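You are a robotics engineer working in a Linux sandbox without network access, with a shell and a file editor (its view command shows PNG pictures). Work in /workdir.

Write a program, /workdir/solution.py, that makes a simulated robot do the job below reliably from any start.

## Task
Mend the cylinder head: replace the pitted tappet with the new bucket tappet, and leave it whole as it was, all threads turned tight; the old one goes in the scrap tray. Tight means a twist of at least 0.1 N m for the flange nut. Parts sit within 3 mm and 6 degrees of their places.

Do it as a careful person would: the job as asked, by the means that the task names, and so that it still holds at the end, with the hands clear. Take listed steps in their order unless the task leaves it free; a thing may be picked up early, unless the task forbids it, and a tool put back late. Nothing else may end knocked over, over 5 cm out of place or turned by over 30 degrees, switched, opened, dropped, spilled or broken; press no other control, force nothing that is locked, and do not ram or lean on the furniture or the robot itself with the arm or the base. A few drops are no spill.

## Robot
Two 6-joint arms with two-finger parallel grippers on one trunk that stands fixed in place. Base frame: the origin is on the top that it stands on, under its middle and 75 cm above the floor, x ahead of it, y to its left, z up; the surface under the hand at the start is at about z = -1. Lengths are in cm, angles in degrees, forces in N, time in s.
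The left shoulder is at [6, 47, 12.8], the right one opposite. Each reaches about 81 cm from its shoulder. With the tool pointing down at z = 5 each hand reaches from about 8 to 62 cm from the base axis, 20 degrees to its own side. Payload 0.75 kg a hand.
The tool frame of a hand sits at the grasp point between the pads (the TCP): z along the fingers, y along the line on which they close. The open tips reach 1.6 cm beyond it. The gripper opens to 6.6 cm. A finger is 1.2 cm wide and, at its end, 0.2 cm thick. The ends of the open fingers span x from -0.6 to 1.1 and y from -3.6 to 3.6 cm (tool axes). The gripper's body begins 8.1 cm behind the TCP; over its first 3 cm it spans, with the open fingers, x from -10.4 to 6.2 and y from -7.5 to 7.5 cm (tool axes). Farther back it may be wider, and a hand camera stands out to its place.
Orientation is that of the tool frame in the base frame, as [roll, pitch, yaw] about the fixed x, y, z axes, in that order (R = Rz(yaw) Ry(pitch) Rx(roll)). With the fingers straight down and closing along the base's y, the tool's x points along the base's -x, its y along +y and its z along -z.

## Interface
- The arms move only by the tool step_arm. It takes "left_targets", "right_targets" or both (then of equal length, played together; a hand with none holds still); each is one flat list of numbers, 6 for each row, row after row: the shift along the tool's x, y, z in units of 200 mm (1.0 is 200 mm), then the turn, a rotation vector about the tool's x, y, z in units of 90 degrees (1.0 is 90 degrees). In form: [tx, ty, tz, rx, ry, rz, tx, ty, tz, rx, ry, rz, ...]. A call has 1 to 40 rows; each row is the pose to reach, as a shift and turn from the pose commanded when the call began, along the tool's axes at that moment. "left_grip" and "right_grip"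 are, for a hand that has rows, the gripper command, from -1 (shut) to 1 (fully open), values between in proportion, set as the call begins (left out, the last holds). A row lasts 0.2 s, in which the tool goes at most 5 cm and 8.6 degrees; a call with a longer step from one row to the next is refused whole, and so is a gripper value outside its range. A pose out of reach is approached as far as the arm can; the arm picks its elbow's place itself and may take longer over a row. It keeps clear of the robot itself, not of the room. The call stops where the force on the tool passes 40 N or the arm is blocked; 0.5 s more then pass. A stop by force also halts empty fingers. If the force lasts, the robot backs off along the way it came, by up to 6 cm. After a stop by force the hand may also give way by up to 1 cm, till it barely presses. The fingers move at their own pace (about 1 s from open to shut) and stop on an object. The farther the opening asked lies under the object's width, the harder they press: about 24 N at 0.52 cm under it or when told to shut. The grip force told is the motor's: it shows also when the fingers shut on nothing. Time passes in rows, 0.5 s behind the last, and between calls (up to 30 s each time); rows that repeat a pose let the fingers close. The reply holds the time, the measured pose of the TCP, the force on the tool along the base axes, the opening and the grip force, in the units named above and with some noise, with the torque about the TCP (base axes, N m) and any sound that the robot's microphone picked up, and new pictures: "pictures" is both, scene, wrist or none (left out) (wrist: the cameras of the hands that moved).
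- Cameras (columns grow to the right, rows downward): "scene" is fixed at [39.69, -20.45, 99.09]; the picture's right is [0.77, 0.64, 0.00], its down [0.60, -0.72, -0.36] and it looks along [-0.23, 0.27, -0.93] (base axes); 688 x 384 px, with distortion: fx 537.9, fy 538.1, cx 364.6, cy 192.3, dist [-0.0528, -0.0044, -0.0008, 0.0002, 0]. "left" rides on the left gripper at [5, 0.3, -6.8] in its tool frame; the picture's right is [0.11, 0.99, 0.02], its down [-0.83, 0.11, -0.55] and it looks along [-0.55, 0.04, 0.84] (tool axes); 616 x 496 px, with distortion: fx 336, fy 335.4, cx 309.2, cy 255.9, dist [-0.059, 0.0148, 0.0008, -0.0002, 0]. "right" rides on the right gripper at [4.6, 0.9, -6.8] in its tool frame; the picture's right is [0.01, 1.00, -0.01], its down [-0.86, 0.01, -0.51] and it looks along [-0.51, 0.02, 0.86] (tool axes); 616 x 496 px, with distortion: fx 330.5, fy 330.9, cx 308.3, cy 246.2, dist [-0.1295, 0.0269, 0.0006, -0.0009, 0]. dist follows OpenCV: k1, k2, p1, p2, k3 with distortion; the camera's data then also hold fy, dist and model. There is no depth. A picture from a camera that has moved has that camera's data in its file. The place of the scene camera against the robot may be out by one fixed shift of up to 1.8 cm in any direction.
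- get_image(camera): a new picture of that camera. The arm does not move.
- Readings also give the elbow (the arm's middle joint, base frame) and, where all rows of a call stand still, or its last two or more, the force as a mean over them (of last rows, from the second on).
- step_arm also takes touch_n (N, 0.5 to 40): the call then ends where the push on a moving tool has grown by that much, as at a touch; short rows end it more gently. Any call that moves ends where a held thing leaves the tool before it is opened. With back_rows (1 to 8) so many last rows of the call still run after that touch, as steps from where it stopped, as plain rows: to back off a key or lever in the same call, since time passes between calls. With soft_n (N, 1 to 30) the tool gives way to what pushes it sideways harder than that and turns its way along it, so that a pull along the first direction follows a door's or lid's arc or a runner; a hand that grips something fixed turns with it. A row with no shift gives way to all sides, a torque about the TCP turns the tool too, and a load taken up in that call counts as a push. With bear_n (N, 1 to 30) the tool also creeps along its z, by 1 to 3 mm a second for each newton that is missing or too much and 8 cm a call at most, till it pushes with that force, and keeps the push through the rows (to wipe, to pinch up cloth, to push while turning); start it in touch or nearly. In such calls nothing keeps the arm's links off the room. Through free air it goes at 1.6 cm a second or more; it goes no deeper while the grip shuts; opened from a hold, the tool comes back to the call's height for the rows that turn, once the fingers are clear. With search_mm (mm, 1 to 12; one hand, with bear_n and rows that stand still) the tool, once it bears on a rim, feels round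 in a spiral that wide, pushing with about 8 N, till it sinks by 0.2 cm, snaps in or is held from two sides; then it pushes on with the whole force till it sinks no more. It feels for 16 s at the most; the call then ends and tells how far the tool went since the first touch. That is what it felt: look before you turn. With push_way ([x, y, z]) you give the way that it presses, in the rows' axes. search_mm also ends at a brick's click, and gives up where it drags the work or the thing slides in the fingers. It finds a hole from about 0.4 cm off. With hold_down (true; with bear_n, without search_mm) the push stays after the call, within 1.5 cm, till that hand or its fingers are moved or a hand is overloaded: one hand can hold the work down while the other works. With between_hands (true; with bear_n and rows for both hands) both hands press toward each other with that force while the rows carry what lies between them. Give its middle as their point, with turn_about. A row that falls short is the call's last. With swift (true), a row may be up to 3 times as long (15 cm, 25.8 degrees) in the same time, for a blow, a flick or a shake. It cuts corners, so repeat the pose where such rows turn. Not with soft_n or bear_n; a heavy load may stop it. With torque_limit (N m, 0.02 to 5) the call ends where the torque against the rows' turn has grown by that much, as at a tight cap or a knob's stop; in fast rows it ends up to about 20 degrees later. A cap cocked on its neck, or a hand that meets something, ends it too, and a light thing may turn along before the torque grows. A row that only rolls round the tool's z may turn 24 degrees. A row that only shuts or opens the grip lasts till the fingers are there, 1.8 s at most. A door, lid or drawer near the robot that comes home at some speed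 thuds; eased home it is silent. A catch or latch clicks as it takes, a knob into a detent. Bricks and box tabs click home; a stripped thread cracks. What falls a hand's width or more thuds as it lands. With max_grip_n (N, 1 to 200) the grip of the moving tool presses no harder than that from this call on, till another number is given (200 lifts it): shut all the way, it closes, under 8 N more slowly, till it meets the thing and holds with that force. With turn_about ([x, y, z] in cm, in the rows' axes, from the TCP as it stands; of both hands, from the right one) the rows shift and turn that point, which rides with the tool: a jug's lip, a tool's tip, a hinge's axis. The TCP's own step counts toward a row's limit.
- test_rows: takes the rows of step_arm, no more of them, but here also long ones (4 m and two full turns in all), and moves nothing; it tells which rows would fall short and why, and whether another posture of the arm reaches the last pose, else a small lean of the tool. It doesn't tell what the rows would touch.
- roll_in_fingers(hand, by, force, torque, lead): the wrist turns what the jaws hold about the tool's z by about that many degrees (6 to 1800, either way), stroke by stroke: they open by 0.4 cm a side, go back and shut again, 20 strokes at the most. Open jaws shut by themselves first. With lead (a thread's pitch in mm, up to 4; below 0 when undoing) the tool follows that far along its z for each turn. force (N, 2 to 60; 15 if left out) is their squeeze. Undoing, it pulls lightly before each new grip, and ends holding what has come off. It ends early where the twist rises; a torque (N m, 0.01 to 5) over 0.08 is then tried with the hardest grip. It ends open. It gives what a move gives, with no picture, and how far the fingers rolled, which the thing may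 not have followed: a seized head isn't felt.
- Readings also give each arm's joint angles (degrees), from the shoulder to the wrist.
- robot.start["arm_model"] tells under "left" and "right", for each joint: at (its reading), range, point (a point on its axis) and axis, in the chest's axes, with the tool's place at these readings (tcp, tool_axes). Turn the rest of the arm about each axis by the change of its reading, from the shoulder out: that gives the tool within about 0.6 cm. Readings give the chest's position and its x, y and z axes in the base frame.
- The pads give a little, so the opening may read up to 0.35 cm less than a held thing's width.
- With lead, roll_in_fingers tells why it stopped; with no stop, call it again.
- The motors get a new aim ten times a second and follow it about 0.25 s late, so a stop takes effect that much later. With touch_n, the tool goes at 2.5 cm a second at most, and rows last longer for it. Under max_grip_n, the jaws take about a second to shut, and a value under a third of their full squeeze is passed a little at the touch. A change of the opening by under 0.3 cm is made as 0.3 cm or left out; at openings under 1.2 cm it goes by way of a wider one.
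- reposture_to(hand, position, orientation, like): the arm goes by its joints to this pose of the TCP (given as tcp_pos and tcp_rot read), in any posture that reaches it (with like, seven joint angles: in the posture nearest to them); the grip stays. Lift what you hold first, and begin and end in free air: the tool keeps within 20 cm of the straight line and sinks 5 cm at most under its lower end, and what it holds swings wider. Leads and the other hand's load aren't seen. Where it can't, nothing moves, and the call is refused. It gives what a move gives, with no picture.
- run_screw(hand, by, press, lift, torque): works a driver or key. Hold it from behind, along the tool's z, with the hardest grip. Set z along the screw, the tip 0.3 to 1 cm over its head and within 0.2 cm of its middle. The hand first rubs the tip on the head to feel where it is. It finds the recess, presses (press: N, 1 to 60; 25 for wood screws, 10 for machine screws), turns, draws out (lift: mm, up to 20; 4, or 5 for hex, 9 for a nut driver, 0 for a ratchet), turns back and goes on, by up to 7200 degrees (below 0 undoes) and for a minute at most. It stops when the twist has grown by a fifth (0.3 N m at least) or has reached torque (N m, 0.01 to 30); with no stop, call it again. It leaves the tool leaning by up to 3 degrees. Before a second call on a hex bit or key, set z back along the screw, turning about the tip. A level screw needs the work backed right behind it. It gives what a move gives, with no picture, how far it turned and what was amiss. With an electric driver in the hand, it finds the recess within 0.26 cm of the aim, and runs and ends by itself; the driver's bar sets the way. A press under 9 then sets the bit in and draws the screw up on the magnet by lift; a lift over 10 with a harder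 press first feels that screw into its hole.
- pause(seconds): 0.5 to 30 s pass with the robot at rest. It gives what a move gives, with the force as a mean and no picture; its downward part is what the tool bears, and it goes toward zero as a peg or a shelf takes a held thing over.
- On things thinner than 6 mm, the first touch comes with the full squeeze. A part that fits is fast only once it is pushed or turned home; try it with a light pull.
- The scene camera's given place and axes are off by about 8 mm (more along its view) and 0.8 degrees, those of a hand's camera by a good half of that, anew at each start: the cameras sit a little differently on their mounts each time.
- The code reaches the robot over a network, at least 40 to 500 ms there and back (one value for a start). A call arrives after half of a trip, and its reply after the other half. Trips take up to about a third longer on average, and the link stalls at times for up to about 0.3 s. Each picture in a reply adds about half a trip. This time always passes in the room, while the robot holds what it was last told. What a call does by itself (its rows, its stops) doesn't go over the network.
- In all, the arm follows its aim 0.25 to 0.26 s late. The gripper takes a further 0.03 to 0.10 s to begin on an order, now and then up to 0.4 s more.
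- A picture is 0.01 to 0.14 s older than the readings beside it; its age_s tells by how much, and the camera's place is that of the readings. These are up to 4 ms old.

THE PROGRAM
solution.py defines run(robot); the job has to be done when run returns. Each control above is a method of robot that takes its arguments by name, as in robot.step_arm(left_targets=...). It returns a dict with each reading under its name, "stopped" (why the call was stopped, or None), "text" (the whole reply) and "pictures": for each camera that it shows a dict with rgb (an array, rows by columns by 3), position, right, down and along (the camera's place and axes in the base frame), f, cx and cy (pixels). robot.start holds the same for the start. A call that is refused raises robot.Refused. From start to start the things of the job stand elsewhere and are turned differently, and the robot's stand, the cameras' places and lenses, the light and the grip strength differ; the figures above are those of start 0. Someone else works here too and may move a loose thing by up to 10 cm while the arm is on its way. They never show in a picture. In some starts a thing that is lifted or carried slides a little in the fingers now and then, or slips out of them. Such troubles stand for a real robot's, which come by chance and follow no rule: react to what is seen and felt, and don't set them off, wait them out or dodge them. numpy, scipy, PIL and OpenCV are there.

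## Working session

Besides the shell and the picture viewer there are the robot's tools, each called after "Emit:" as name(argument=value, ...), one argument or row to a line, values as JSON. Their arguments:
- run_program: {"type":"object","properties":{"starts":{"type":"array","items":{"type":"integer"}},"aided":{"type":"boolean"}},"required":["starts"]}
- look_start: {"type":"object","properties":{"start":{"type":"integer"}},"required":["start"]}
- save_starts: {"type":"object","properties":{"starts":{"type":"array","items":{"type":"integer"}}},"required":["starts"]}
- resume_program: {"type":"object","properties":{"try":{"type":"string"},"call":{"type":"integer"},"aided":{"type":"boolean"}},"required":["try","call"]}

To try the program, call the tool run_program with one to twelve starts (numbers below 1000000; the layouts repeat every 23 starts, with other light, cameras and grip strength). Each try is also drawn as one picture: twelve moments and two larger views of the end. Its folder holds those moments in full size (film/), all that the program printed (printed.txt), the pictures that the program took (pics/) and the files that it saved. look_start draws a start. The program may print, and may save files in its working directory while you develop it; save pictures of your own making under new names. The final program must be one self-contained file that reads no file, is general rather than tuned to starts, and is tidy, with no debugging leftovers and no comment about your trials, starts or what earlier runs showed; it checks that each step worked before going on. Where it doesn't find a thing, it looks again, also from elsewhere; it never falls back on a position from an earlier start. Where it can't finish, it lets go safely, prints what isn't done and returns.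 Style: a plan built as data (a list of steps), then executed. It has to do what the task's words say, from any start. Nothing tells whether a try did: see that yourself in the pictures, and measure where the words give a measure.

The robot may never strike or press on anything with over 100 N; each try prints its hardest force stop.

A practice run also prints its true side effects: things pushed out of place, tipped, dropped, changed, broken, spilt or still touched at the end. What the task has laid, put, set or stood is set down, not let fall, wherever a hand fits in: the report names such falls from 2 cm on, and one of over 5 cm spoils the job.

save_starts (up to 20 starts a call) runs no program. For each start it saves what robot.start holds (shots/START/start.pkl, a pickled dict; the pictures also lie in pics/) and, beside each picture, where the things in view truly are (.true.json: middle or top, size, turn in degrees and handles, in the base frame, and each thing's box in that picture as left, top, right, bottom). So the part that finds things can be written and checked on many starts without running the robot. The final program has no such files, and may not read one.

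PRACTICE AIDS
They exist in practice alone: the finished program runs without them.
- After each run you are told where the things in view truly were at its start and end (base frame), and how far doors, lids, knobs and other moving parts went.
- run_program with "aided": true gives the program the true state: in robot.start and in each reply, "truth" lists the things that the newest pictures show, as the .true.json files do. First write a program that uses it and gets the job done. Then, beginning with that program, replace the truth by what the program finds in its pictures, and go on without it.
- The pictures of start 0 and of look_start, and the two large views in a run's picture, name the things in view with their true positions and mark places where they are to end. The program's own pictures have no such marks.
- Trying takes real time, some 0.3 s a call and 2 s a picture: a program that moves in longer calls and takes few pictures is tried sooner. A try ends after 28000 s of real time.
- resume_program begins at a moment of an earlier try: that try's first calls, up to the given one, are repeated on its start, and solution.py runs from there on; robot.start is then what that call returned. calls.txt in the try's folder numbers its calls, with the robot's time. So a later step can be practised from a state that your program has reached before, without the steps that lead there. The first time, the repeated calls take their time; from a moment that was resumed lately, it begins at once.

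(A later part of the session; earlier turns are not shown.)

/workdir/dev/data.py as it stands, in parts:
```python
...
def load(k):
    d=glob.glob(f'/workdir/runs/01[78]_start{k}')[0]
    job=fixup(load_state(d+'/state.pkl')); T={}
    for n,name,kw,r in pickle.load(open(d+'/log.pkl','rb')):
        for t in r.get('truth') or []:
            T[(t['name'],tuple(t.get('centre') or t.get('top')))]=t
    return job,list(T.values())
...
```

Emit:
run_program(
  starts=[136,137,138,139,140,141,142,143,144,145,146,147],
)

```text
start 136: the program ran to its end; ended at 1996 s after 839 calls; force stops 0; side effects: none; picture: runs/040_start136/film.png
truly, at the start (base frame, cm): bucket tappet middle [12.8, 6.2, 8.0], turned -86.0 degrees; bucket tappet middle [13.2, 1.5, 8.0], turned -86.0 degrees; bucket tappet middle [13.4, -2.0, 8.0], turned -86.0 degrees; bucket tappet middle [5.4, -24.3, 0.5], turned 38.0 degrees; bucket tappet middle [14.0, -10.3, 8.0], turned -86.0 degrees; camshaft middle [13.2, 1.2, 10.8], turned -86.0 degrees; cam bearing cap middle [13.0, 3.8, 11.5], turned -86.0 degrees; cam bearing cap middle [13.6, -4.4, 11.5], turned -86.0 degrees; flange nut middle [10.9, 3.7, 13.0], turned 128.0 degrees; flange nut middle [15.0, 4.0, 12.9], turned -86.0 degrees; flange nut middle [11.5, -4.5, 13.0], turned 37.0 degrees; flange nut middle [15.7, -4.2, 13.0], turned 27.0 degrees; pitted tappet middle [13.8, -6.7, 8.0], turned -86.0 degrees; scrap tray top [17.2, -23.9, -0.4], turned 85.0 degrees; cylinder head leaflet middle [39.3, 13.6, 12.9], turned -98.0 degrees; red scrap tray middle [17.2, -23.9, 0.4], turned -95.0 degrees
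truly, at the end (base frame, cm): bucket tappet middle [12.6, 9.7, 8.0], turned -86.0 degrees; bucket tappet middle [12.8, 6.2, 8.0], turned -86.0 degrees; bucket tappet middle [13.2, 1.5, 8.0], turned -86.0 degrees; bucket tappet middle [13.4, -2.0, 8.0], turned -86.0 degrees; bucket tappet middle [13.8, -6.7, 8.0], turned 121.0 degrees; bucket tappet middle [14.0, -10.3, 8.0], turned -86.0 degrees; camshaft middle [13.2, 1.3, 10.8], turned -86.0 degrees; cam bearing cap middle [13.0, 3.9, 11.5], turned -86.0 degrees; cam bearing cap middle [13.6, -4.4, 11.5], turned -85.0 degrees; flange nut middle [10.9, 3.7, 12.9], turned 14.0 degrees; flange nut middle [15.0, 4.0, 12.9], turned 13.0 degrees; flange nut middle [11.5, -4.5, 12.9], turned 10.0 degrees; flange nut middle [15.7, -4.2, 12.9], turned -108.0 degrees; pitted tappet middle [17.1, -23.9, 0.8], turned -34.0 degrees; scrap tray top [17.2, -23.9, -0.4], turned 85.0 degrees; red scrap tray middle [17.2, -23.9, 0.4], turned -95.0 degrees
The head is mended.

start 137: the program ran to its end; ended at 1642 s after 703 calls; force stops 0; side effects: none; picture: runs/040_start137/film.png
truly, at the start (base frame, cm): bucket tappet middle [14.5, 2.4, 7.9], turned -97.0 degrees; bucket tappet middle [14.1, -1.1, 7.9], turned -97.0 degrees; bucket tappet middle [0.1, -23.9, 0.4], turned -27.0 degrees; bucket tappet middle [13.2, -9.3, 7.9], turned -97.0 degrees; bucket tappet middle [12.6, -13.9, 7.9], turned -97.0 degrees; camshaft middle [13.5, -6.0, 10.7], turned -97.0 degrees; cam bearing cap middle [13.8, -3.4, 11.5], turned -97.0 degrees; cam bearing cap middle [12.9, -11.6, 11.5], turned -97.0 degrees; flange nut middle [11.8, -3.2, 12.9], turned -97.0 degrees; flange nut middle [15.9, -3.7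, 12.9], turned -97.0 degrees; flange nut middle [10.8, -11.4, 12.9], turned -97.0 degrees; flange nut middle [14.9, -11.9, 13.1], turned 146.0 degrees; scrap tray top [17.1, -31.8, -0.4], turned 61.0 degrees; red scrap tray middle [17.1, -31.8, 0.4], turned -119.0 degrees; shampoo bottle middle [35.6, 79.5, 4.6], turned -97.0 degrees; cylinder head leaflet middle [38.0, -1.2, 13.1], turned -87.0 degrees
truly, at the end (base frame, cm): bucket tappet middle [14.5, 2.4, 7.9], turned -97.0 degrees; bucket tappet middle [14.1, -1.1, 7.9], turned -97.0 degrees; bucket tappet middle [13.2, -9.3, 7.9], turned -97.0 degrees; bucket tappet middle [12.6, -13.9, 7.9], turned -97.0 degrees; camshaft middle [13.5, -5.9, 10.7], turned -97.0 degrees; cam bearing cap middle [13.8, -3.4, 11.5], turned -97.0 degrees; cam bearing cap middle [12.9, -11.6, 11.5], turned -97.0 degrees; flange nut middle [11.8, -3.2, 12.9], turned 85.0 degrees; flange nut middle [15.9, -3.7, 12.9], turned -90.0 degrees; flange nut middle [10.8, -11.4, 12.9], turned -88.0 degrees; flange nut middle [14.9, -11.9, 12.9], turned 151.0 degrees; pitted tappet middle [17.0, -32.4, 0.8], turned 5.0 degrees; scrap tray top [17.1, -31.8, -0.4], turned 61.0 degrees; red scrap tray middle [17.1, -31.8, 0.4], turned -119.0 degrees; camshaft rest middle [2.6, 26.4, 1.1], turned -95.0 degrees; cylinder head leaflet middle [38.0, -1.2, 13.1], turned -87.0 degrees
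While trying to take the camshaft off and lay it aside: the camshaft does not stand where it was put.
The head is mended.

start 138: the program ran to its end; ended at 1800 s after 806 calls; force stops 0; side effects: none; picture: runs/040_start138/film.png
truly, at the start (base frame, cm): bucket tappet middle [13.3, -15.1, 7.9], turned 93.0 degrees; bucket tappet middle [13.1, -11.4, 7.9], turned 93.0 degrees; bucket tappet middle [29.9, 6.3, 0.3], turned 49.0 degrees; bucket tappet middle [12.5, 1.7, 7.9], turned 93.0 degrees; camshaft middle [12.9, -6.4, 10.8], turned 93.0 degrees; cam bearing cap middle [13.0, -9.1, 11.5], turned 93.0 degrees; cam bearing cap middle [12.6, -0.6, 11.5], turned 93.0 degrees; flange nut middle [15.1, -9.0, 13.2], turned -100.0 degrees; flange nut middle [10.9, -9.1, 13.1], turned -119.0 degrees; flange nut middle [14.7, -0.5, 13.0], turned 93.0 degrees; flange nut middle [10.5, -0.7, 13.0], turned 93.0 degrees; pitted tappet middle [12.7, -3.0, 7.9], turned 93.0 degrees; scrap tray top [8.6, 18.5, -0.6], turned 167.0 degrees; camshaft rest middle [24.3, -37.2, 1.1], turned 73.0 degrees; red scrap tray middle [8.6, 18.5, 0.3], turned -13.0 degrees
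truly, at the end (base frame, cm): bucket tappet middle [13.3, -15.1, 7.9], turned 93.0 degrees; bucket tappet middle [13.1, -11.4, 7.9], turned 93.0 degrees; bucket tappet middle [12.9, -6.7, 7.9], turned 93.0 degrees; bucket tappet middle [12.7, -3.1, 7.9], turned 131.0 degrees; bucket tappet middle [12.5, 1.7, 7.9], turned 93.0 degrees; bucket tappet middle [12.4, 5.4, 7.9], turned 93.0 degrees; camshaft middle [12.9, -6.3, 10.8], turned 93.0 degrees; cam bearing cap middle [13.0, -9.0, 11.5], turned 93.0 degrees; cam bearing cap middle [12.6, -0.7, 11.5], turned 92.0 degrees; flange nut middle [15.1, -9.0, 13.0], turned 82.0 degrees; flange nut middle [10.9, -9.1, 13.0], turned 81.0 degrees; flange nut middle [14.7, -0.5, 13.0], turned -155.0 degrees; flange nut middle [10.5, -0.7, 13.0], turned -159.0 degrees; pitted tappet middle [8.4, 18.4, 0.7], turned 175.0 degrees; scrap tray top [8.6, 18.5, -0.6], turned 167.0 degrees; camshaft rest middle [24.3, -37.2, 1.1], turned 73.0 degrees
The head is mended.

start 139: the program ran to its end; ended at 2009 s after 822 calls; force stops 0; side effects: none; picture: runs/040_start139/film.png
truly, at the start (base frame, cm): bucket tappet middle [16.7, 4.3, 9.0], turned -97.0 degrees; bucket tappet middle [16.3, 0.6, 9.0], turned -97.0 degrees; bucket tappet middle [15.3, -7.9, 9.0], turned -97.0 degrees; bucket tappet middle [14.7, -12.7, 9.0], turned -97.0 degrees; bucket tappet middle [16.8, -25.3, 1.2], turned 155.0 degrees; camshaft middle [15.7, -4.5, 12.0], turned -97.0 degrees; cam bearing cap middle [16.0, -1.8, 12.7], turned -97.0 degrees; cam bearing cap middle [15.0, -10.3, 12.7], turned -97.0 degrees; flange nut middle [13.9, -1.5, 14.3], turned 148.0 degrees; flange nut middle [18.1, -2.0, 14.5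], turned -166.0 degrees; flange nut middle [12.8, -10.1, 14.3], turned -97.0 degrees; flange nut middle [17.1, -10.6, 14.3], turned -97.0 degrees; pitted tappet middle [14.2, -16.4, 9.0], turned -97.0 degrees; scrap tray top [0.7, -25.6, 0.3], turned 59.0 degrees; camshaft rest middle [7.3, 28.7, 2.1], turned -97.0 degrees; red scrap tray middle [0.7, -25.6, 1.1], turned -121.0 degrees
truly, at the end (base frame, cm): bucket tappet middle [16.7, 4.3, 9.0], turned -97.0 degrees; bucket tappet middle [16.3, 0.6, 9.0], turned -97.0 degrees; bucket tappet middle [15.3, -7.9, 9.0], turned -97.0 degrees; bucket tappet middle [14.7, -12.7, 9.0], turned -97.0 degrees; bucket tappet middle [14.2, -16.4, 9.0], turned 162.0 degrees; camshaft middle [15.7, -4.5, 12.0], turned -97.0 degrees; cam bearing cap middle [16.0, -1.7, 12.7], turned -97.0 degrees; cam bearing cap middle [15.0, -10.3, 12.7], turned -97.0 degrees; flange nut middle [13.9, -1.5, 14.3], turned -12.0 degrees; flange nut middle [18.1, -2.0, 14.3], turned -74.0 degrees; flange nut middle [12.8, -10.1, 14.3], turned -12.0 degrees; flange nut middle [17.1, -10.6, 14.3], turned 46.0 degrees; pitted tappet middle [0.6, -25.6, 1.6], turned 175.0 degrees; scrap tray top [0.7, -25.6, 0.3], turned 59.0 degrees; camshaft rest middle [7.3, 28.7, 2.1], turned -97.0 degrees; red scrap tray middle [0.7, -25.6, 1.1], turned -121.0 degrees
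While trying to put the first bearing cap back: the first bearing cap is no longer where it was.
The head is mended.

start 140: the program ran to its end; ended at 2041 s after 920 calls; force stops 0; side effects: none; picture: runs/040_start140/film.png
truly, at the start (base frame, cm): bucket tappet middle [1.6, -30.1, 0.6], turned -175.0 degrees; bucket tappet middle [15.2, 3.0, 8.0], turned -83.0 degrees; bucket tappet middle [16.1, -5.1, 8.0], turned -83.0 degrees; bucket tappet middle [16.6, -9.7, 8.0], turned -83.0 degrees; camshaft middle [15.7, -1.9, 10.8], turned -83.0 degrees; cam bearing cap middle [15.4, 0.7, 11.5], turned -83.0 degrees; cam bearing cap middle [16.4, -7.4, 11.5], turned -83.0 degrees; flange nut middle [13.4, 0.5, 13.0], turned -83.0 degrees; flange nut middle [17.4, 0.9, 13.0], turned -83.0 degrees; flange nut middle [14.3, -7.7, 13.0], turned 134.0 degrees; flange nut middle [18.4, -7.2, 13.2], turned -141.0 degrees; pitted tappet middle [14.7, 6.5, 8.0], turned -83.0 degrees; scrap tray top [21.6, -29.4, -0.2], turned 13.0 degrees; red scrap tray middle [21.6, -29.4, 0.6], turned -167.0 degrees
truly, at the end (base frame, cm): bucket tappet middle [14.8, 6.5, 8.0], turned -167.0 degrees; bucket tappet middle [15.2, 3.0, 8.0], turned -83.0 degrees; bucket tappet middle [15.7, -1.6, 8.0], turned -83.0 degrees; bucket tappet middle [16.1, -5.1, 8.0], turned -83.0 degrees; bucket tappet middle [16.6, -9.7, 8.0], turned -83.0 degrees; bucket tappet middle [17.1, -13.2, 8.0], turned -83.0 degrees; camshaft middle [15.7, -1.8, 10.8], turned -83.0 degrees; cam bearing cap middle [15.4, 0.7, 11.5], turned -84.0 degrees; cam bearing cap middle [16.4, -7.4, 11.5], turned -83.0 degrees; flange nut middle [13.4, 0.5, 13.0], turned 8.0 degrees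; flange nut middle [17.4, 0.9, 13.0], turned 7.0 degrees; flange nut middle [14.3, -7.7, 13.0], turned 10.0 degrees; flange nut middle [18.4, -7.2, 13.0], turned -53.0 degrees; pitted tappet middle [21.7, -29.4, 1.0], turned -161.0 degrees; scrap tray top [21.7, -29.3, -0.2], turned 13.0 degrees; red scrap tray middle [21.7, -29.3, 0.6], turned -167.0 degrees
While trying to fit the new tappet in place of the pitted tappet: the new tappet has turned in the fingers.
The head is mended.

start 141: the program ran to its end; ended at 1996 s after 778 calls; force stops 0; side effects: none; picture: runs/040_start141/film.png
truly, at the start (base frame, cm): bucket tappet middle [16.2, 3.9, 8.3], turned -98.0 degrees; bucket tappet middle [15.7, 0.1, 8.3], turned -98.0 degrees; bucket tappet middle [14.6, -8.6, 8.3], turned -98.0 degrees; bucket tappet middle [-8.1, -35.3, 0.3], turned 86.0 degrees; bucket tappet middle [13.4, -17.3, 8.3], turned -98.0 degrees; camshaft middle [15.0, -5.1, 11.4], turned -98.0 degrees; cam bearing cap middle [15.4, -2.4, 12.1], turned -98.0 degrees; cam bearing cap middle [14.3, -11.1, 12.1], turned -98.0 degrees; flange nut middle [13.2, -2.1, 13.7], turned 127.0 degrees; flange nut middle [17.6, -2.7, 13.7], turned -98.0 degrees; flange nut middle [12.1, -10.8, 13.7], turned 79.0 degrees; flange nut middle [16.4, -11.4, 13.8], turned -71.0 degrees; red scrap tray middle [16.2, -29.4, 0.2], turned 73.0 degrees; camshaft rest middle [10.2, 25.1, 1.2], turned -75.0 degrees; polish bottle middle [31.0, 80.9, 5.1], turned -98.0 degrees; shampoo bottle middle [38.4, 79.9, 5.1], turned -98.0 degrees
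truly, at the end (base frame, cm): bucket tappet middle [16.2, 3.9, 8.3], turned -98.0 degrees; bucket tappet middle [15.7, 0.1, 8.3], turned -98.0 degrees; bucket tappet middle [14.6, -8.6, 8.3], turned -98.0 degrees; bucket tappet middle [13.4, -17.3, 8.3], turned -98.0 degrees; camshaft middle [15.1, -5.0, 11.4], turned -98.0 degrees; cam bearing cap middle [15.4, -2.4, 12.1], turned -97.0 degrees; cam bearing cap middle [14.3, -11.0, 12.1], turned -98.0 degrees; flange nut middle [13.2, -2.1, 13.7], turned 81.0 degrees; flange nut middle [17.6, -2.7, 13.7], turned 13.0 degrees; flange nut middle [12.1, -10.8, 13.7], turned 135.0 degrees; flange nut middle [16.4, -11.4, 13.7], turned -49.0 degrees; pitted tappet middle [16.2, -29.5, 0.7], turned 6.0 degrees; red scrap tray middle [16.2, -29.4, 0.2], turned 73.0 degrees; camshaft rest middle [10.2, 25.1, 1.2], turned -75.0 degrees; cylinder head leaflet middle [38.4, -3.5, 13.4], turned -96.0 degrees
The head is mended.

start 142: the program ran to its end; ended at 1850 s after 811 calls; force stops 0; side effects: none; picture: runs/040_start142/film.png
truly, at the start (base frame, cm): bucket tappet middle [16.8, 4.0, 9.0], turned -87.0 degrees; bucket tappet middle [17.0, 0.3, 9.0], turned -87.0 degrees; bucket tappet middle [2.1, -27.5, 1.2], turned 150.0 degrees; bucket tappet middle [18.1, -16.8, 9.0], turned -87.0 degrees; camshaft middle [17.4, -4.8, 11.9], turned -87.0 degrees; cam bearing cap middle [17.2, -2.1, 12.7], turned -87.0 degrees; cam bearing cap middle [17.7, -10.7, 12.7], turned -87.0 degrees; flange nut middle [15.0, -2.2, 14.4], turned 92.0 degrees; flange nut middle [19.3, -2.0, 14.3], turned -143.0 degrees; flange nut middle [15.6, -10.8, 14.4], turned 113.0 degrees; flange nut middle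 [19.8, -10.5, 14.4], turned -109.0 degrees; pitted tappet middle [17.6, -8.2, 9.0], turned -87.0 degrees; scrap tray top [21.2, -31.4, 0.3], turned 29.0 degrees; red scrap tray middle [21.2, -31.4, 1.2], turned -151.0 degrees; cylinder head leaflet middle [44.7, -15.8, 12.4], turned -103.0 degrees
truly, at the end (base frame, cm): bucket tappet middle [16.8, 4.0, 9.0], turned -87.0 degrees; bucket tappet middle [17.0, 0.3, 9.0], turned -87.0 degrees; bucket tappet middle [17.6, -8.3, 9.0], turned -126.0 degrees; bucket tappet middle [18.1, -16.8, 9.0], turned -87.0 degrees; camshaft middle [17.3, -4.7, 11.9], turned -87.0 degrees; cam bearing cap middle [17.2, -2.1, 12.7], turned -87.0 degrees; cam bearing cap middle [17.7, -10.6, 12.7], turned -87.0 degrees; flange nut middle [15.0, -2.2, 14.2], turned -55.0 degrees; flange nut middle [19.3, -2.0, 14.2], turned -58.0 degrees; flange nut middle [15.6, -10.8, 14.2], turned -56.0 degrees; flange nut middle [19.8, -10.5, 14.2], turned -57.0 degrees; pitted tappet middle [21.2, -31.2, 1.6], turned 174.0 degrees; scrap tray top [21.3, -31.3, 0.3], turned 29.0 degrees; red scrap tray middle [21.3, -31.3, 1.2], turned -151.0 degrees; camshaft rest middle [3.9, 23.9, 1.9], turned -108.0 degrees; cylinder head leaflet middle [44.7, -15.8, 12.4], turned -103.0 degrees
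The head is mended.

start 143: the program ran to its end; ended at 1594 s after 697 calls; force stops 0; side effects: none; picture: runs/040_start143/film.png
truly, at the start (base frame, cm): bucket tappet middle [14.9, 6.4, 8.6], turned -87.0 degrees; bucket tappet middle [15.1, 2.7, 8.6], turned -87.0 degrees; bucket tappet middle [15.6, -5.9, 8.6], turned -87.0 degrees; bucket tappet middle [5.4, -27.7, 0.8], turned -157.0 degrees; bucket tappet middle [16.1, -14.4, 8.6], turned -87.0 degrees; camshaft middle [15.4, -2.5, 11.5], turned -87.0 degrees; cam bearing cap middle [15.3, 0.3, 12.2], turned -87.0 degrees; cam bearing cap middle [15.8, -8.3, 12.2], turned -87.0 degrees; flange nut middle [13.1, 0.1, 13.8], turned -126.0 degrees; flange nut middle [17.4, 0.4, 13.7], turned -87.0 degrees; flange nut middle [13.6, -8.4, 13.8], turned 18.0 degrees; flange nut middle [17.9, -8.2, 13.9], turned 76.0 degrees; red scrap tray middle [17.6, -30.4, 0.7], turned -90.0 degrees; cylinder head leaflet middle [41.0, -4.2, 11.9], turned -83.0 degrees
truly, at the end (base frame, cm): bucket tappet middle [14.9, 6.4, 8.6], turned -87.0 degrees; bucket tappet middle [15.1, 2.7, 8.6], turned -87.0 degrees; bucket tappet middle [15.4, -2.2, 8.6], turned -87.0 degrees; bucket tappet middle [15.6, -5.9, 8.6], turned -87.0 degrees; bucket tappet middle [16.1, -14.4, 8.6], turned -87.0 degrees; camshaft middle [15.4, -2.4, 11.5], turned -87.0 degrees; cam bearing cap middle [15.3, 0.2, 12.2], turned -87.0 degrees; cam bearing cap middle [15.7, -8.2, 12.2], turned -87.0 degrees; flange nut middle [13.1, 0.1, 13.7], turned -168.0 degrees; flange nut middle [17.4, 0.4, 13.7], turned -61.0 degrees; flange nut middle [13.6, -8.4, 13.7], turned -172.0 degrees; flange nut middle [17.9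, -8.2, 13.7], turned -177.0 degrees; pitted tappet middle [17.5, -30.7, 1.2], turned -5.0 degrees; scrap tray top [17.6, -30.4, -0.1], turned 90.0 degrees; red scrap tray middle [17.6, -30.4, 0.7], turned -90.0 degrees; cylinder head leaflet middle [41.0, -4.2, 11.9], turned -83.0 degrees
The head is mended.

start 144: the program ran to its end; ended at 2099 s after 859 calls; force stops 0; side effects: none; picture: runs/040_start144/film.png
truly, at the start (base frame, cm): bucket tappet middle [16.8, 2.8, 7.8], turned -93.0 degrees; bucket tappet middle [16.6, -0.7, 7.8], turned -93.0 degrees; bucket tappet middle [16.2, -8.9, 7.8], turned -93.0 degrees; bucket tappet middle [16.0, -13.5, 7.8], turned -93.0 degrees; bucket tappet middle [27.7, -17.2, 0.4], turned 18.0 degrees; camshaft middle [16.4, -5.6, 10.6], turned -93.0 degrees; cam bearing cap middle [16.5, -3.1, 11.3], turned -93.0 degrees; cam bearing cap middle [16.1, -11.2, 11.3], turned -93.0 degrees; flange nut middle [14.5, -3.0, 12.8], turned -7.0 degrees; flange nut middle [18.5, -3.2, 12.8], turned -93.0 degrees; flange nut middle [14.1, -11.1, 12.7], turned 31.0 degrees; flange nut middle [18.1, -11.3, 12.8], turned -45.0 degrees; scrap tray top [5.6, -29.8, -0.4], turned -157.0 degrees; red scrap tray middle [5.6, -29.8, 0.4], turned 23.0 degrees; shampoo bottle middle [32.7, 81.2, 5.1], turned -93.0 degrees
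truly, at the end (base frame, cm): 
The head is mended.

start 145: the program ran to its end; ended at 1788 s after 809 calls; force stops 0; side effects: none; picture: runs/040_start145/film.png
truly, at the start (base frame, cm): bucket tappet middle [15.2, -11.5, 8.2], turned 98.0 degrees; bucket tappet middle [13.6, 0.1, 8.2], turned 98.0 degrees; bucket tappet middle [27.9, -1.0, 0.8], turned -153.0 degrees; camshaft middle [14.0, -3.1, 11.0], turned 98.0 degrees; cam bearing cap middle [14.4, -5.7, 11.7], turned 98.0 degrees; cam bearing cap middle [13.3, 2.4, 11.7], turned 98.0 degrees; flange nut middle [16.4, -5.4, 13.3], turned -180.0 degrees; flange nut middle [12.4, -6.0, 13.2], turned 98.0 degrees; flange nut middle [15.3, 2.7, 13.2], turned 98.0 degrees; flange nut middle [11.2, 2.2, 13.3], turned 16.0 degrees; pitted tappet middle [12.9, 4.7, 8.2], turned 98.0 degrees; scrap tray top [8.5, 24.7, -0.1], turned 86.0 degrees; red scrap tray middle [8.5, 24.7, 0.8], turned -94.0 degrees; camshaft rest middle [34.1, -34.0, 1.6], turned 99.0 degrees
truly, at the end (base frame, cm): bucket tappet middle [15.2, -11.5, 8.2], turned 98.0 degrees; bucket tappet middle [14.7, -8.0, 8.2], turned 98.0 degrees; bucket tappet middle [13.6, 0.1, 8.2], turned 98.0 degrees; bucket tappet middle [12.9, 4.8, 8.2], turned -141.0 degrees; camshaft middle [14.0, -3.0, 11.0], turned 98.0 degrees; cam bearing cap middle [14.4, -5.6, 11.7], turned 98.0 degrees; cam bearing cap middle [13.2, 2.5, 11.7], turned 98.0 degrees; flange nut middle [16.4, -5.4, 13.2], turned 129.0 degrees; flange nut middle [12.4, -6.0, 13.2], turned -173.0 degrees; flange nut middle [15.3, 2.7, 13.2], turned -173.0 degrees; flange nut middle [11.2, 2.2, 13.2], turned -114.0 degrees; pitted tappet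 middle [8.4, 24.6, 1.2], turned 56.0 degrees; scrap tray top [8.5, 24.6, -0.1], turned 86.0 degrees; camshaft rest middle [34.1, -34.0, 1.6], turned 99.0 degrees; red scrap tray middle [8.5, 24.6, 0.8], turned -94.0 degrees
While trying to turn the fourth nut tight: the fourth nut still turns.
The head is mended.

start 146: the program ran to its end; ended at 1666 s after 719 calls; force stops 0; side effects: none; picture: runs/040_start146/film.png
truly, at the start (base frame, cm): bucket tappet middle [15.2, -14.2, 9.0], turned 85.0 degrees; bucket tappet middle [15.9, -5.5, 9.0], turned 85.0 degrees; bucket tappet middle [24.2, -2.1, 1.1], turned 38.0 degrees; bucket tappet middle [16.9, 7.0, 9.0], turned 85.0 degrees; camshaft middle [15.9, -5.2, 12.0], turned 85.0 degrees; cam bearing cap middle [15.7, -8.0, 12.8], turned 85.0 degrees; cam bearing cap middle [16.4, 0.7, 12.8], turned 85.0 degrees; flange nut middle [17.9, -8.2, 14.3], turned 85.0 degrees; flange nut middle [13.5, -7.8, 14.3], turned 85.0 degrees; flange nut middle [18.6, 0.6, 14.5], turned -55.0 degrees; flange nut middle [14.2, 0.9, 14.4], turned -37.0 degrees; pitted tappet middle [16.6, 3.2, 9.0], turned 85.0 degrees; scrap tray top [28.7, 19.0, 0.2], turned 22.0 degrees; red scrap tray middle [28.7, 19.0, 1.0], turned -158.0 degrees; camshaft rest middle [29.8, -29.0, 1.8], turned 98.0 degrees
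truly, at the end (base frame, cm): bucket tappet middle [15.2, -14.2, 9.0], turned 85.0 degrees; bucket tappet middle [15.9, -5.5, 9.0], turned 85.0 degrees; bucket tappet middle [16.6, 3.2, 9.0], turned 104.0 degrees; bucket tappet middle [16.9, 7.0, 9.0], turned 85.0 degrees; camshaft middle [15.9, -5.1, 12.0], turned 85.0 degrees; cam bearing cap middle [15.7, -7.9, 12.8], turned 85.0 degrees; cam bearing cap middle [16.4, 0.7, 12.8], turned 85.0 degrees; flange nut middle [17.9, -8.2, 14.3], turned 157.0 degrees; flange nut middle [13.5, -7.8, 14.3], turned -85.0 degrees; flange nut middle [18.6, 0.6, 14.3], turned 157.0 degrees; flange nut middle [14.2, 0.9, 14.3], turned 36.0 degrees; pitted tappet middle [28.6, 18.9, 1.5], turned 19.0 degrees; scrap tray top [28.7, 19.0, 0.2], turned 22.0 degrees; camshaft rest middle [29.8, -29.0, 1.8], turned 98.0 degrees; red scrap tray middle [28.7, 19.0, 1.0], turned -158.0 degrees
While trying to fit the new tappet in place of the pitted tappet: the new tappet has turned in the fingers.
While trying to put the second bearing cap back: the second bearing cap is no longer where it was.
The head is mended.

start 147: the program ran to its end; ended at 2003 s after 908 calls; force stops 0; side effects: none; picture: runs/040_start147/film.png
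truly, at the start (base frame, cm): bucket tappet middle [14.1, 5.8, 8.5], turned -84.0 degrees; bucket tappet middle [14.4, 2.2, 8.5], turned -84.0 degrees; bucket tappet middle [6.4, -29.6, 0.9], turned 144.0 degrees; bucket tappet middle [15.3, -6.2, 8.5], turned -84.0 degrees; bucket tappet middle [16.2, -14.6, 8.5], turned -84.0 degrees; camshaft middle [15.0, -2.9, 11.4], turned -84.0 degrees; cam bearing cap middle [14.7, -0.2, 12.2], turned -84.0 degrees; cam bearing cap middle [15.6, -8.6, 12.2], turned -84.0 degrees; flange nut middle [12.6, -0.4, 13.9], turned -144.0 degrees; flange nut middle [16.8, 0.0, 13.9], turned -126.0 degrees; flange nut middle [13.5, -8.8, 13.9], turned -80.0 degrees; flange nut middle [17.7, -8.4, 13.8], turned 100.0 degrees; scrap tray top [21.2, -29.4, 0.0], turned -148.0 degrees; red scrap tray middle [21.2, -29.4, 0.8], turned 32.0 degrees; cylinder head leaflet middle [42.9, 3.4, 13.9], turned -76.0 degrees
truly, at the end (base frame, cm): bucket tappet middle [14.1, 5.8, 8.5], turned -84.0 degrees; bucket tappet middle [14.4, 2.2, 8.5], turned -84.0 degrees; bucket tappet middle [15.3, -6.2, 8.5], turned -84.0 degrees; bucket tappet middle [16.2, -14.6, 8.5], turned -84.0 degrees; camshaft middle [15.0, -2.8, 11.4], turned -84.0 degrees; cam bearing cap middle [14.7, -0.2, 12.2], turned -84.0 degrees; cam bearing cap middle [15.6, -8.5, 12.2], turned -84.0 degrees; flange nut middle [12.6, -0.4, 13.6], turned 15.0 degrees; flange nut middle [16.8, 0.0, 13.6], turned 14.0 degrees; flange nut middle [13.5, -8.8, 13.6], turned -46.0 degrees; flange nut middle [17.7, -8.4, 13.6], turned -2.0 degrees; pitted tappet middle [21.7, -29.4, 1.3], turned -65.0 degrees; scrap tray top [21.3, -29.3, 0.0], turned -148.0 degrees; red scrap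 tray middle [21.3, -29.3, 0.8], turned 32.0 degrees; camshaft rest middle [-2.4, 26.1, 1.7], turned -76.0 degrees; cylinder head leaflet middle [42.9, 3.4, 13.9], turned -76.0 degrees
The head is mended.
```

```bash
cd /workdir; cmp solution.py final_v8.py && echo "solution.py = final_v8.py"; cd dev; cat diff.py; cat ends.py; python3 diff.py 040; ls ../runs/040_start144 ../runs/040_start144/film; ls ../runs/040_start144/pics | wc -l; head -5 ../runs/040_start144/calls.txt | cut -c1-200
```

```text
solution.py = final_v8.py
# diff.py RUN : start (red) / end (cyan) overlay of the film frames -> view/a.png
import cv2,glob,sys,numpy as np
ims=[]
for d in sorted(glob.glob(f'/workdir/runs/{sys.argv[1]}_start*'),key=lambda s:int(s.split('start')[1])):
    F=sorted(glob.glob(d+'/film/*.png')); a,b=cv2.imread(F[0],0),cv2.imread(F[-1],0)
    im=cv2.resize(np.dstack([b,b,a]),(500,280),interpolation=cv2.INTER_AREA); cv2.putText(im,d.split('start')[1],(5,22),0,.7,(0,255,255),2); ims.append(im)
while len(ims)%3: ims.append(0*ims[0])
cv2.imwrite('/workdir/view/a.png',np.vstack([np.hstack(ims[i:i+3]) for i in range(0,len(ims),3)]))
# final true state of the parts per run vs start
import sys,glob,pickle,numpy as np
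for r in sys.argv[1:]:
  for d in sorted(glob.glob(f'/workdir/runs/{r}_start*'),key=lambda s:int(s.split('start')[1])):
    L=pickle.load(open(d+'/log.pkl','rb')); S=[t for l in L for t in l[3].get('truth') or [] if t['name']=='camshaft']
    if S: print(d.split('/')[-1],'shaft tilt',S[0]['tilt'],S[-1]['tilt'],np.round(np.subtract(S[-1]['centre'],S[0]['centre']),1),end=' | ')
  print()
../runs/040_start144:
calls.txt
film
film.png
pics
printed.txt
solution.py

../runs/040_start144/film:
00_0s.png
01_55s.png
02_95s.png
03_202s.png
04_322s.png
05_496s.png
06_689s.png
07_955s.png
08_1189s.png
09_1465s.png
10_1711s.png
11_2099s.png
298
1 1.5 s step_arm
2 3.7 s step_arm
3 5.7 s step_arm
4 7.8 s step_arm
5 13.8 s step_arm
```

View /workdir/view/a.png

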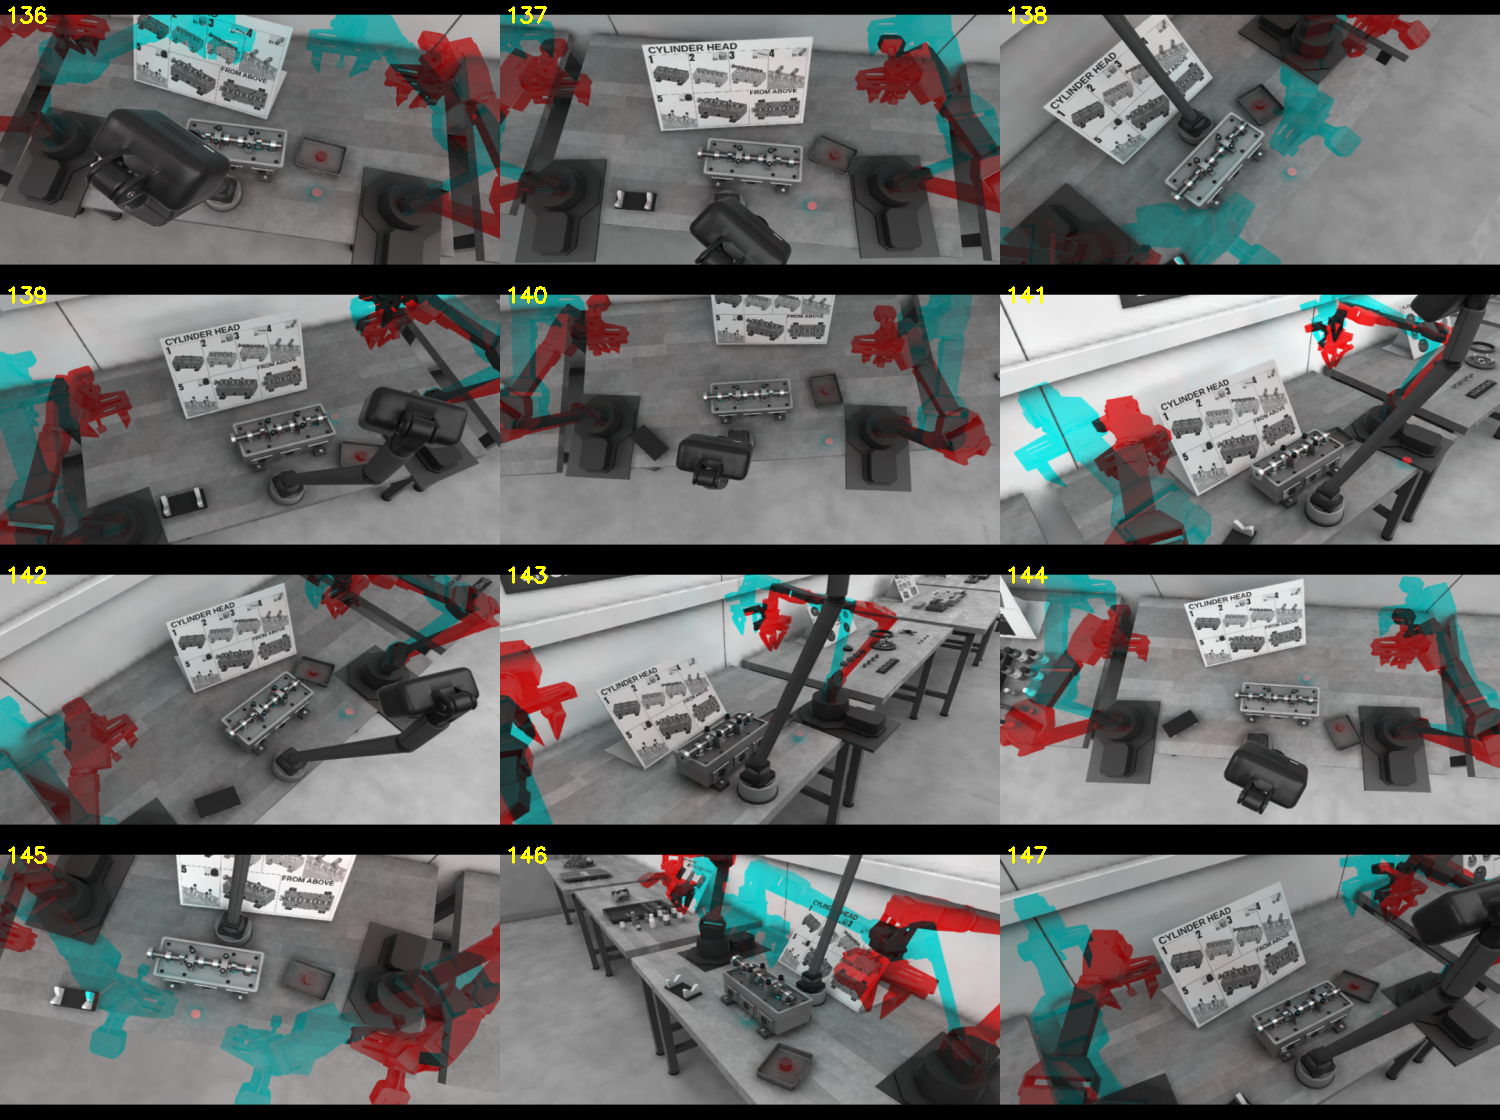

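View /workdir/runs/040_start144/film.png

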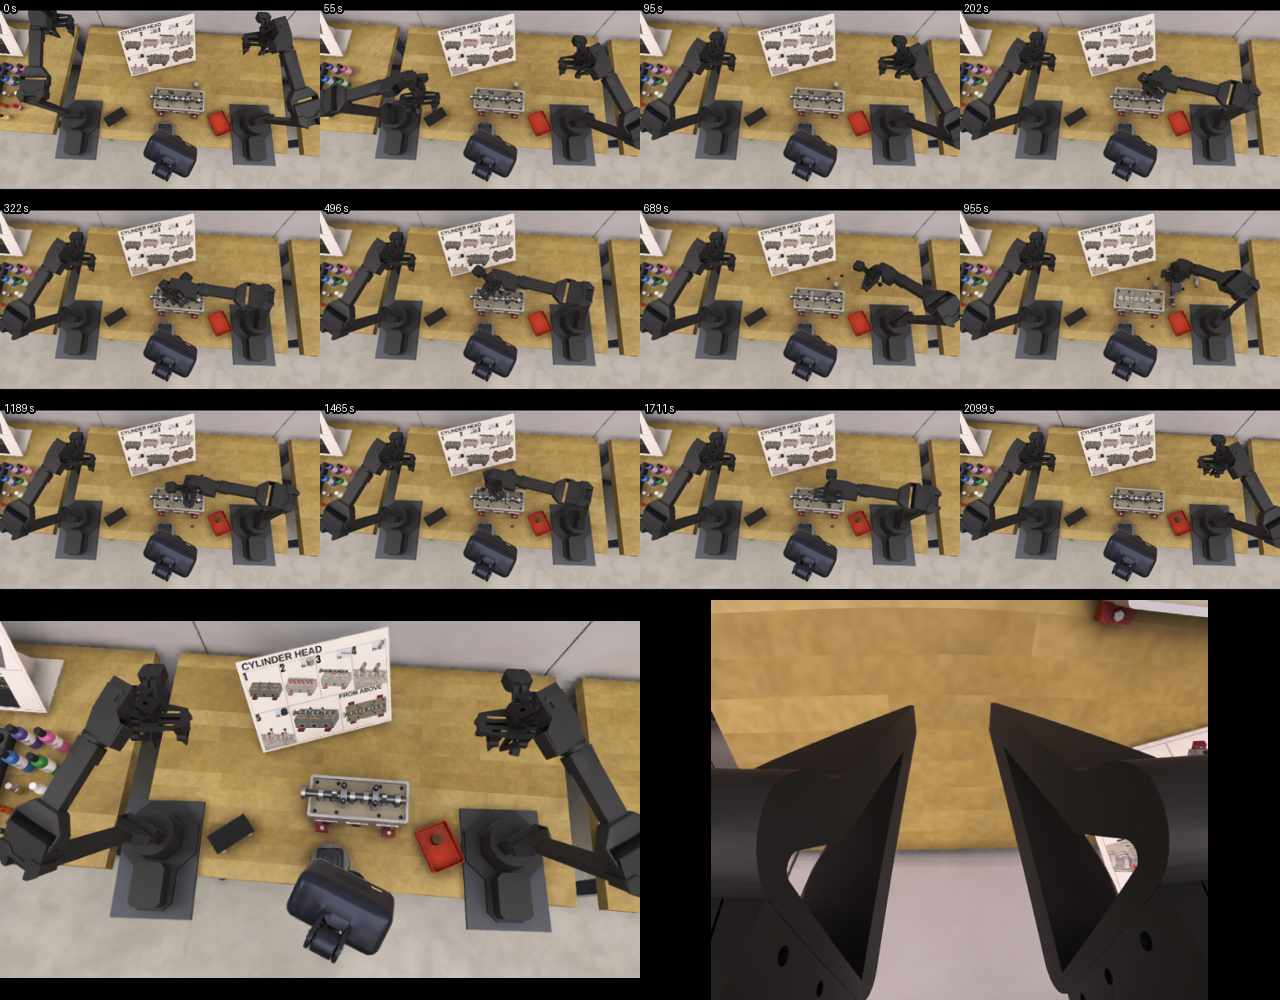

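```bash
cd /workdir/dev; ls ../runs/040_start144/pics | head -6; cat ../runs/040_start144/pics/$(ls ../runs/040_start144/pics | grep json | head -1) | head -c 600; for k in 137 141 143 144 147; do echo; echo $k $(ls ../runs/040_start$k/pics/*.png | wc -l) $(ls ../runs/040_start$k/pics/*.png | tail -1); done
```

```text
000_left.json
000_left.png
000_right.json
000_right.png
000_scene.json
000_scene.png
{"position": [34.71, 46.77, 37.45], "right": [-0.1071, 0.9927, -0.0559], "down": [0.8495, 0.1205, 0.5136], "along": [0.5166, 0.0076, -0.8562], "f": 335.0, "cx": 297.1, "cy": 245.7, "fy": 334.4, "dist": [-0.063, 0.0254, -0.0011, 0.0005, 0], "model": "radial", "age_s": 0.044}
137 154 ../runs/040_start137/pics/763_right.png

141 153 ../runs/040_start141/pics/840_right.png

143 149 ../runs/040_start143/pics/757_right.png

144 149 ../runs/040_start144/pics/923_right.png

147 151 ../runs/040_start147/pics/973_right.png
```

```bash
cd /workdir/dev; cat > seatpics.py <<'E'
# seatpics.py RUN k.. : per start the open-deck view with the pitted tappet, the view after seating the new one, and the last close view -> view/a.png
import cv2,glob,sys,json,numpy as np
rows=[]
for k in sys.argv[2:]:
    F=[f for f in sorted(glob.glob(f'/workdir/runs/{sys.argv[1]}_start{k}/pics/*.png'),key=lambda s:int(s.split('/')[-1].split('_')[0])) if 'scene' not in f]
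    wide=[]
    for i,f in enumerate(F):
        j=json.load(open(f[:-3]+'json')); p=np.array(j['position']); a=np.array(j['along'])-.25*np.array(j['down']); q=p+a*(9-p[2])/a[2]
        im=cv2.imread(f,0)
        if i>len(F)*.35 and abs(q[0]-15)<7 and -20<q[1]<12 and (im[400:480,150:466]<55).mean()<.35: wide.append(f)
    print(k,[w.split('/')[-1] for w in wide])
    pick=[wide[0],wide[-1],F[-2]] if wide else [F[-2]]*3
    ims=[]
    for f in pick:
        im=cv2.resize(cv2.imread(f)[:400],(500,325),interpolation=cv2.INTER_AREA); cv2.putText(im,k+' '+f.split('/')[-1][:-4],(5,20),0,.6,(0,255,255),2); ims.append(im)
    rows.append(np.hstack(ims))
cv2.imwrite('/workdir/view/a.png',np.vstack(rows))
E
python3 seatpics.py 040 137 141 143 144 147
```

```text
137 ['335_right.png', '381_right.png', '415_right.png', '440_right.png', '452_right.png', '468_right.png']
141 ['387_right.png', '391_right.png', '392_right.png', '430_right.png', '431_right.png', '461_right.png', '498_right.png', '508_right.png', '524_right.png']
143 ['360_right.png', '364_right.png', '389_right.png', '390_right.png', '420_right.png', '462_right.png', '464_right.png', '469_right.png', '472_right.png']
144 ['263_right.png', '336_right.png', '402_right.png', '406_right.png', '407_right.png', '415_right.png', '418_right.png', '419_right.png', '445_right.png', '446_right.png', '448_right.png', '449_right.png', '452_right.png', '453_right.png', '470_right.png', '476_right.png', '479_right.png', '480_right.png', '497_right.png', '505_right.png', '507_right.png', '514_right.png', '521_right.png', '524_right.png', '533_right.png', '619_right.png', '705_right.png', '789_right.png', '876_right.png', '887_right.png', '888_right.png', '901_right.png', '911_right.png', '912_right.png']
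147 ['416_right.png', '441_right.png', '442_right.png', '476_right.png', '477_right.png', '535_right.png']
```

View /workdir/view/a.png

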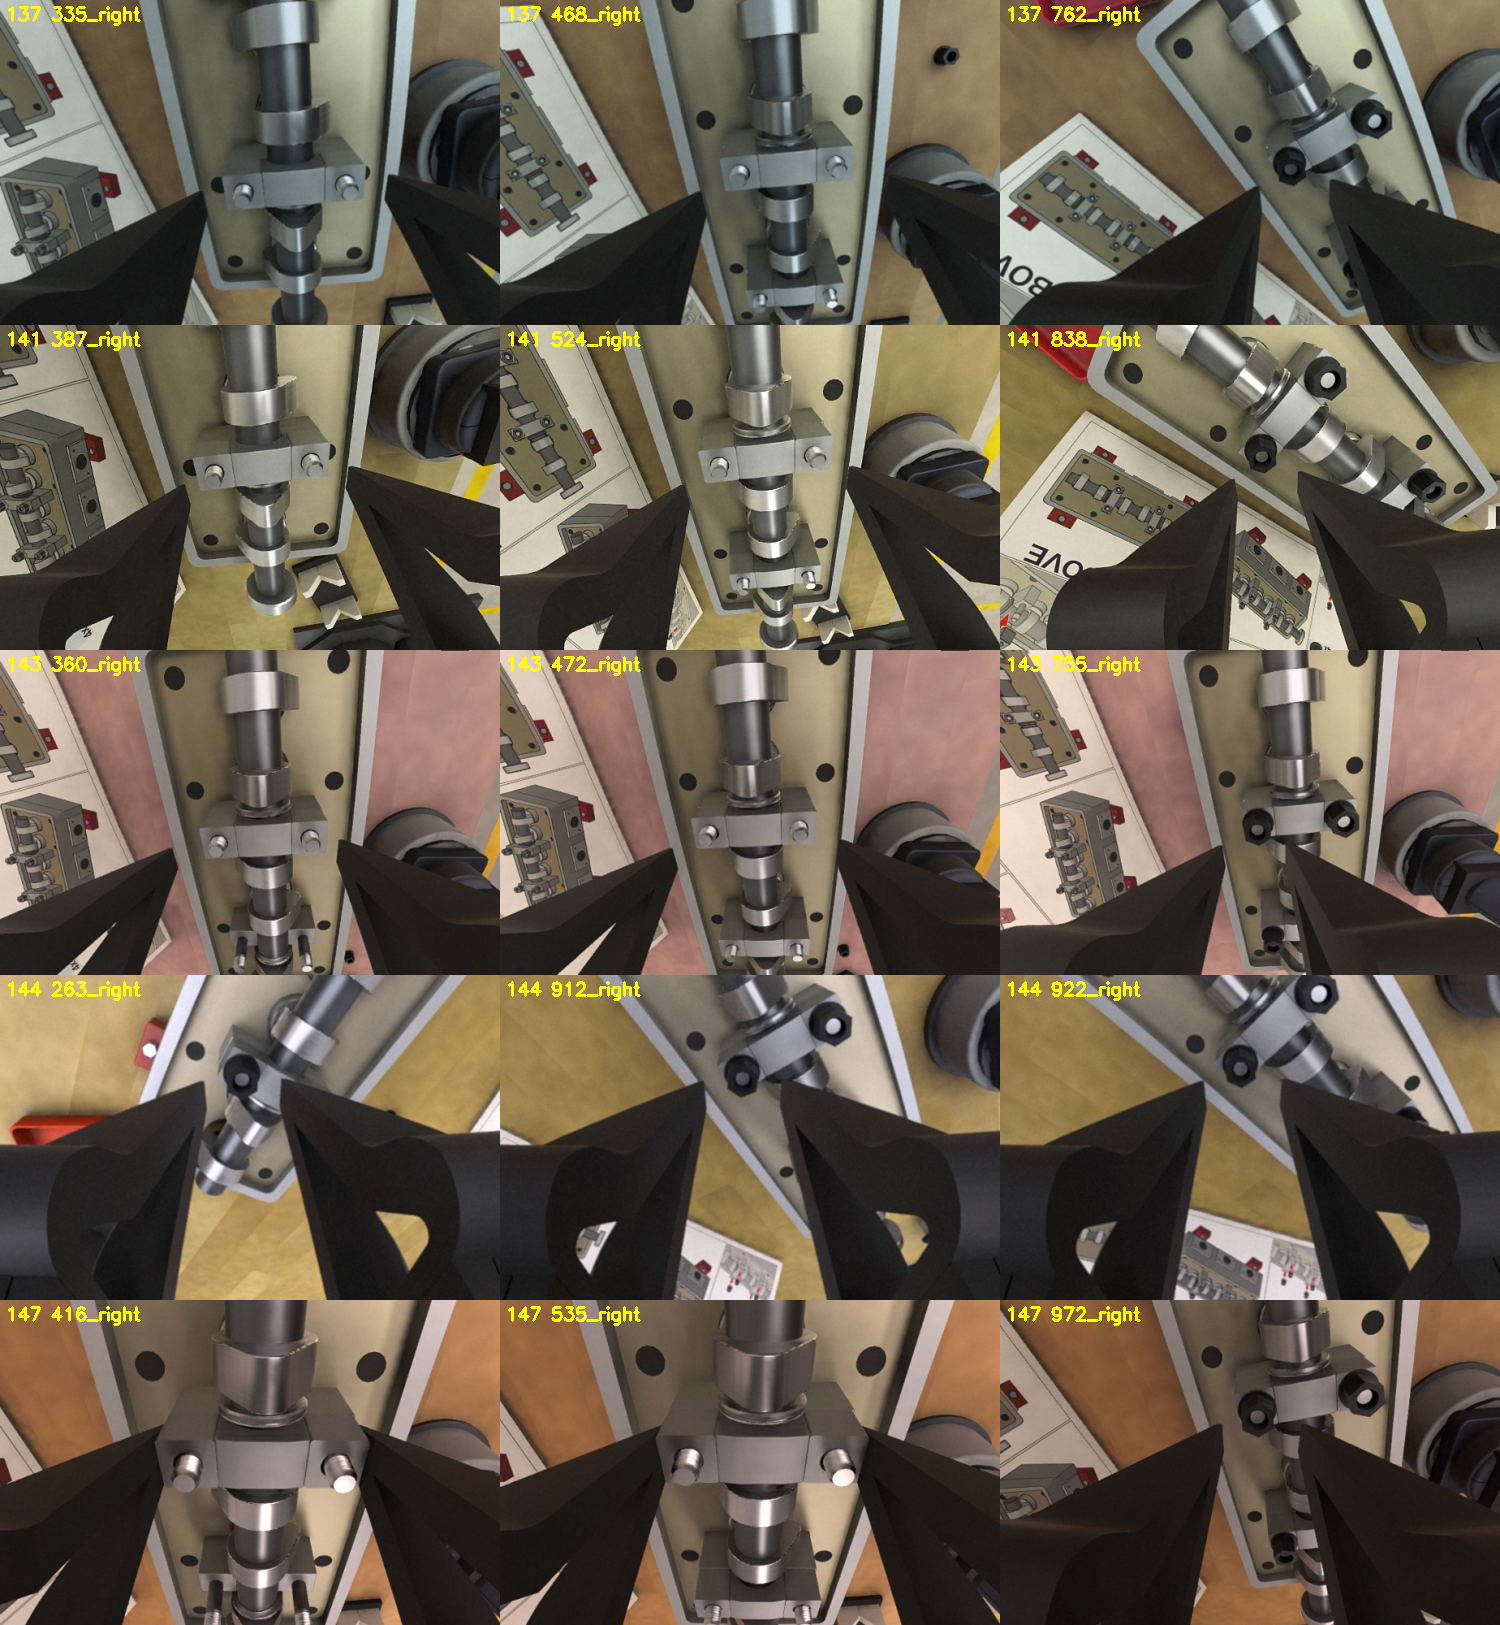

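```bash
cd /workdir/dev; python3 - <<'E'
import cv2,numpy as np
P={137:(381,415),141:(431,461),143:(390,420),144:(446,479),147:(442,477)}
cols=[]
for k,ns in P.items():
    ims=[]
    for n in ns:
        im=cv2.resize(cv2.imread(f'/workdir/runs/040_start{k}/pics/{n}_right.png')[:420,70:546],(340,300),interpolation=cv2.INTER_AREA); cv2.putText(im,f'{k} {n}',(5,20),0,.6,(0,255,255),2); ims.append(im)
    cols.append(np.vstack(ims))
cv2.imwrite('/workdir/view/a.png',np.hstack(cols))
E
```

```text
(no output)
```

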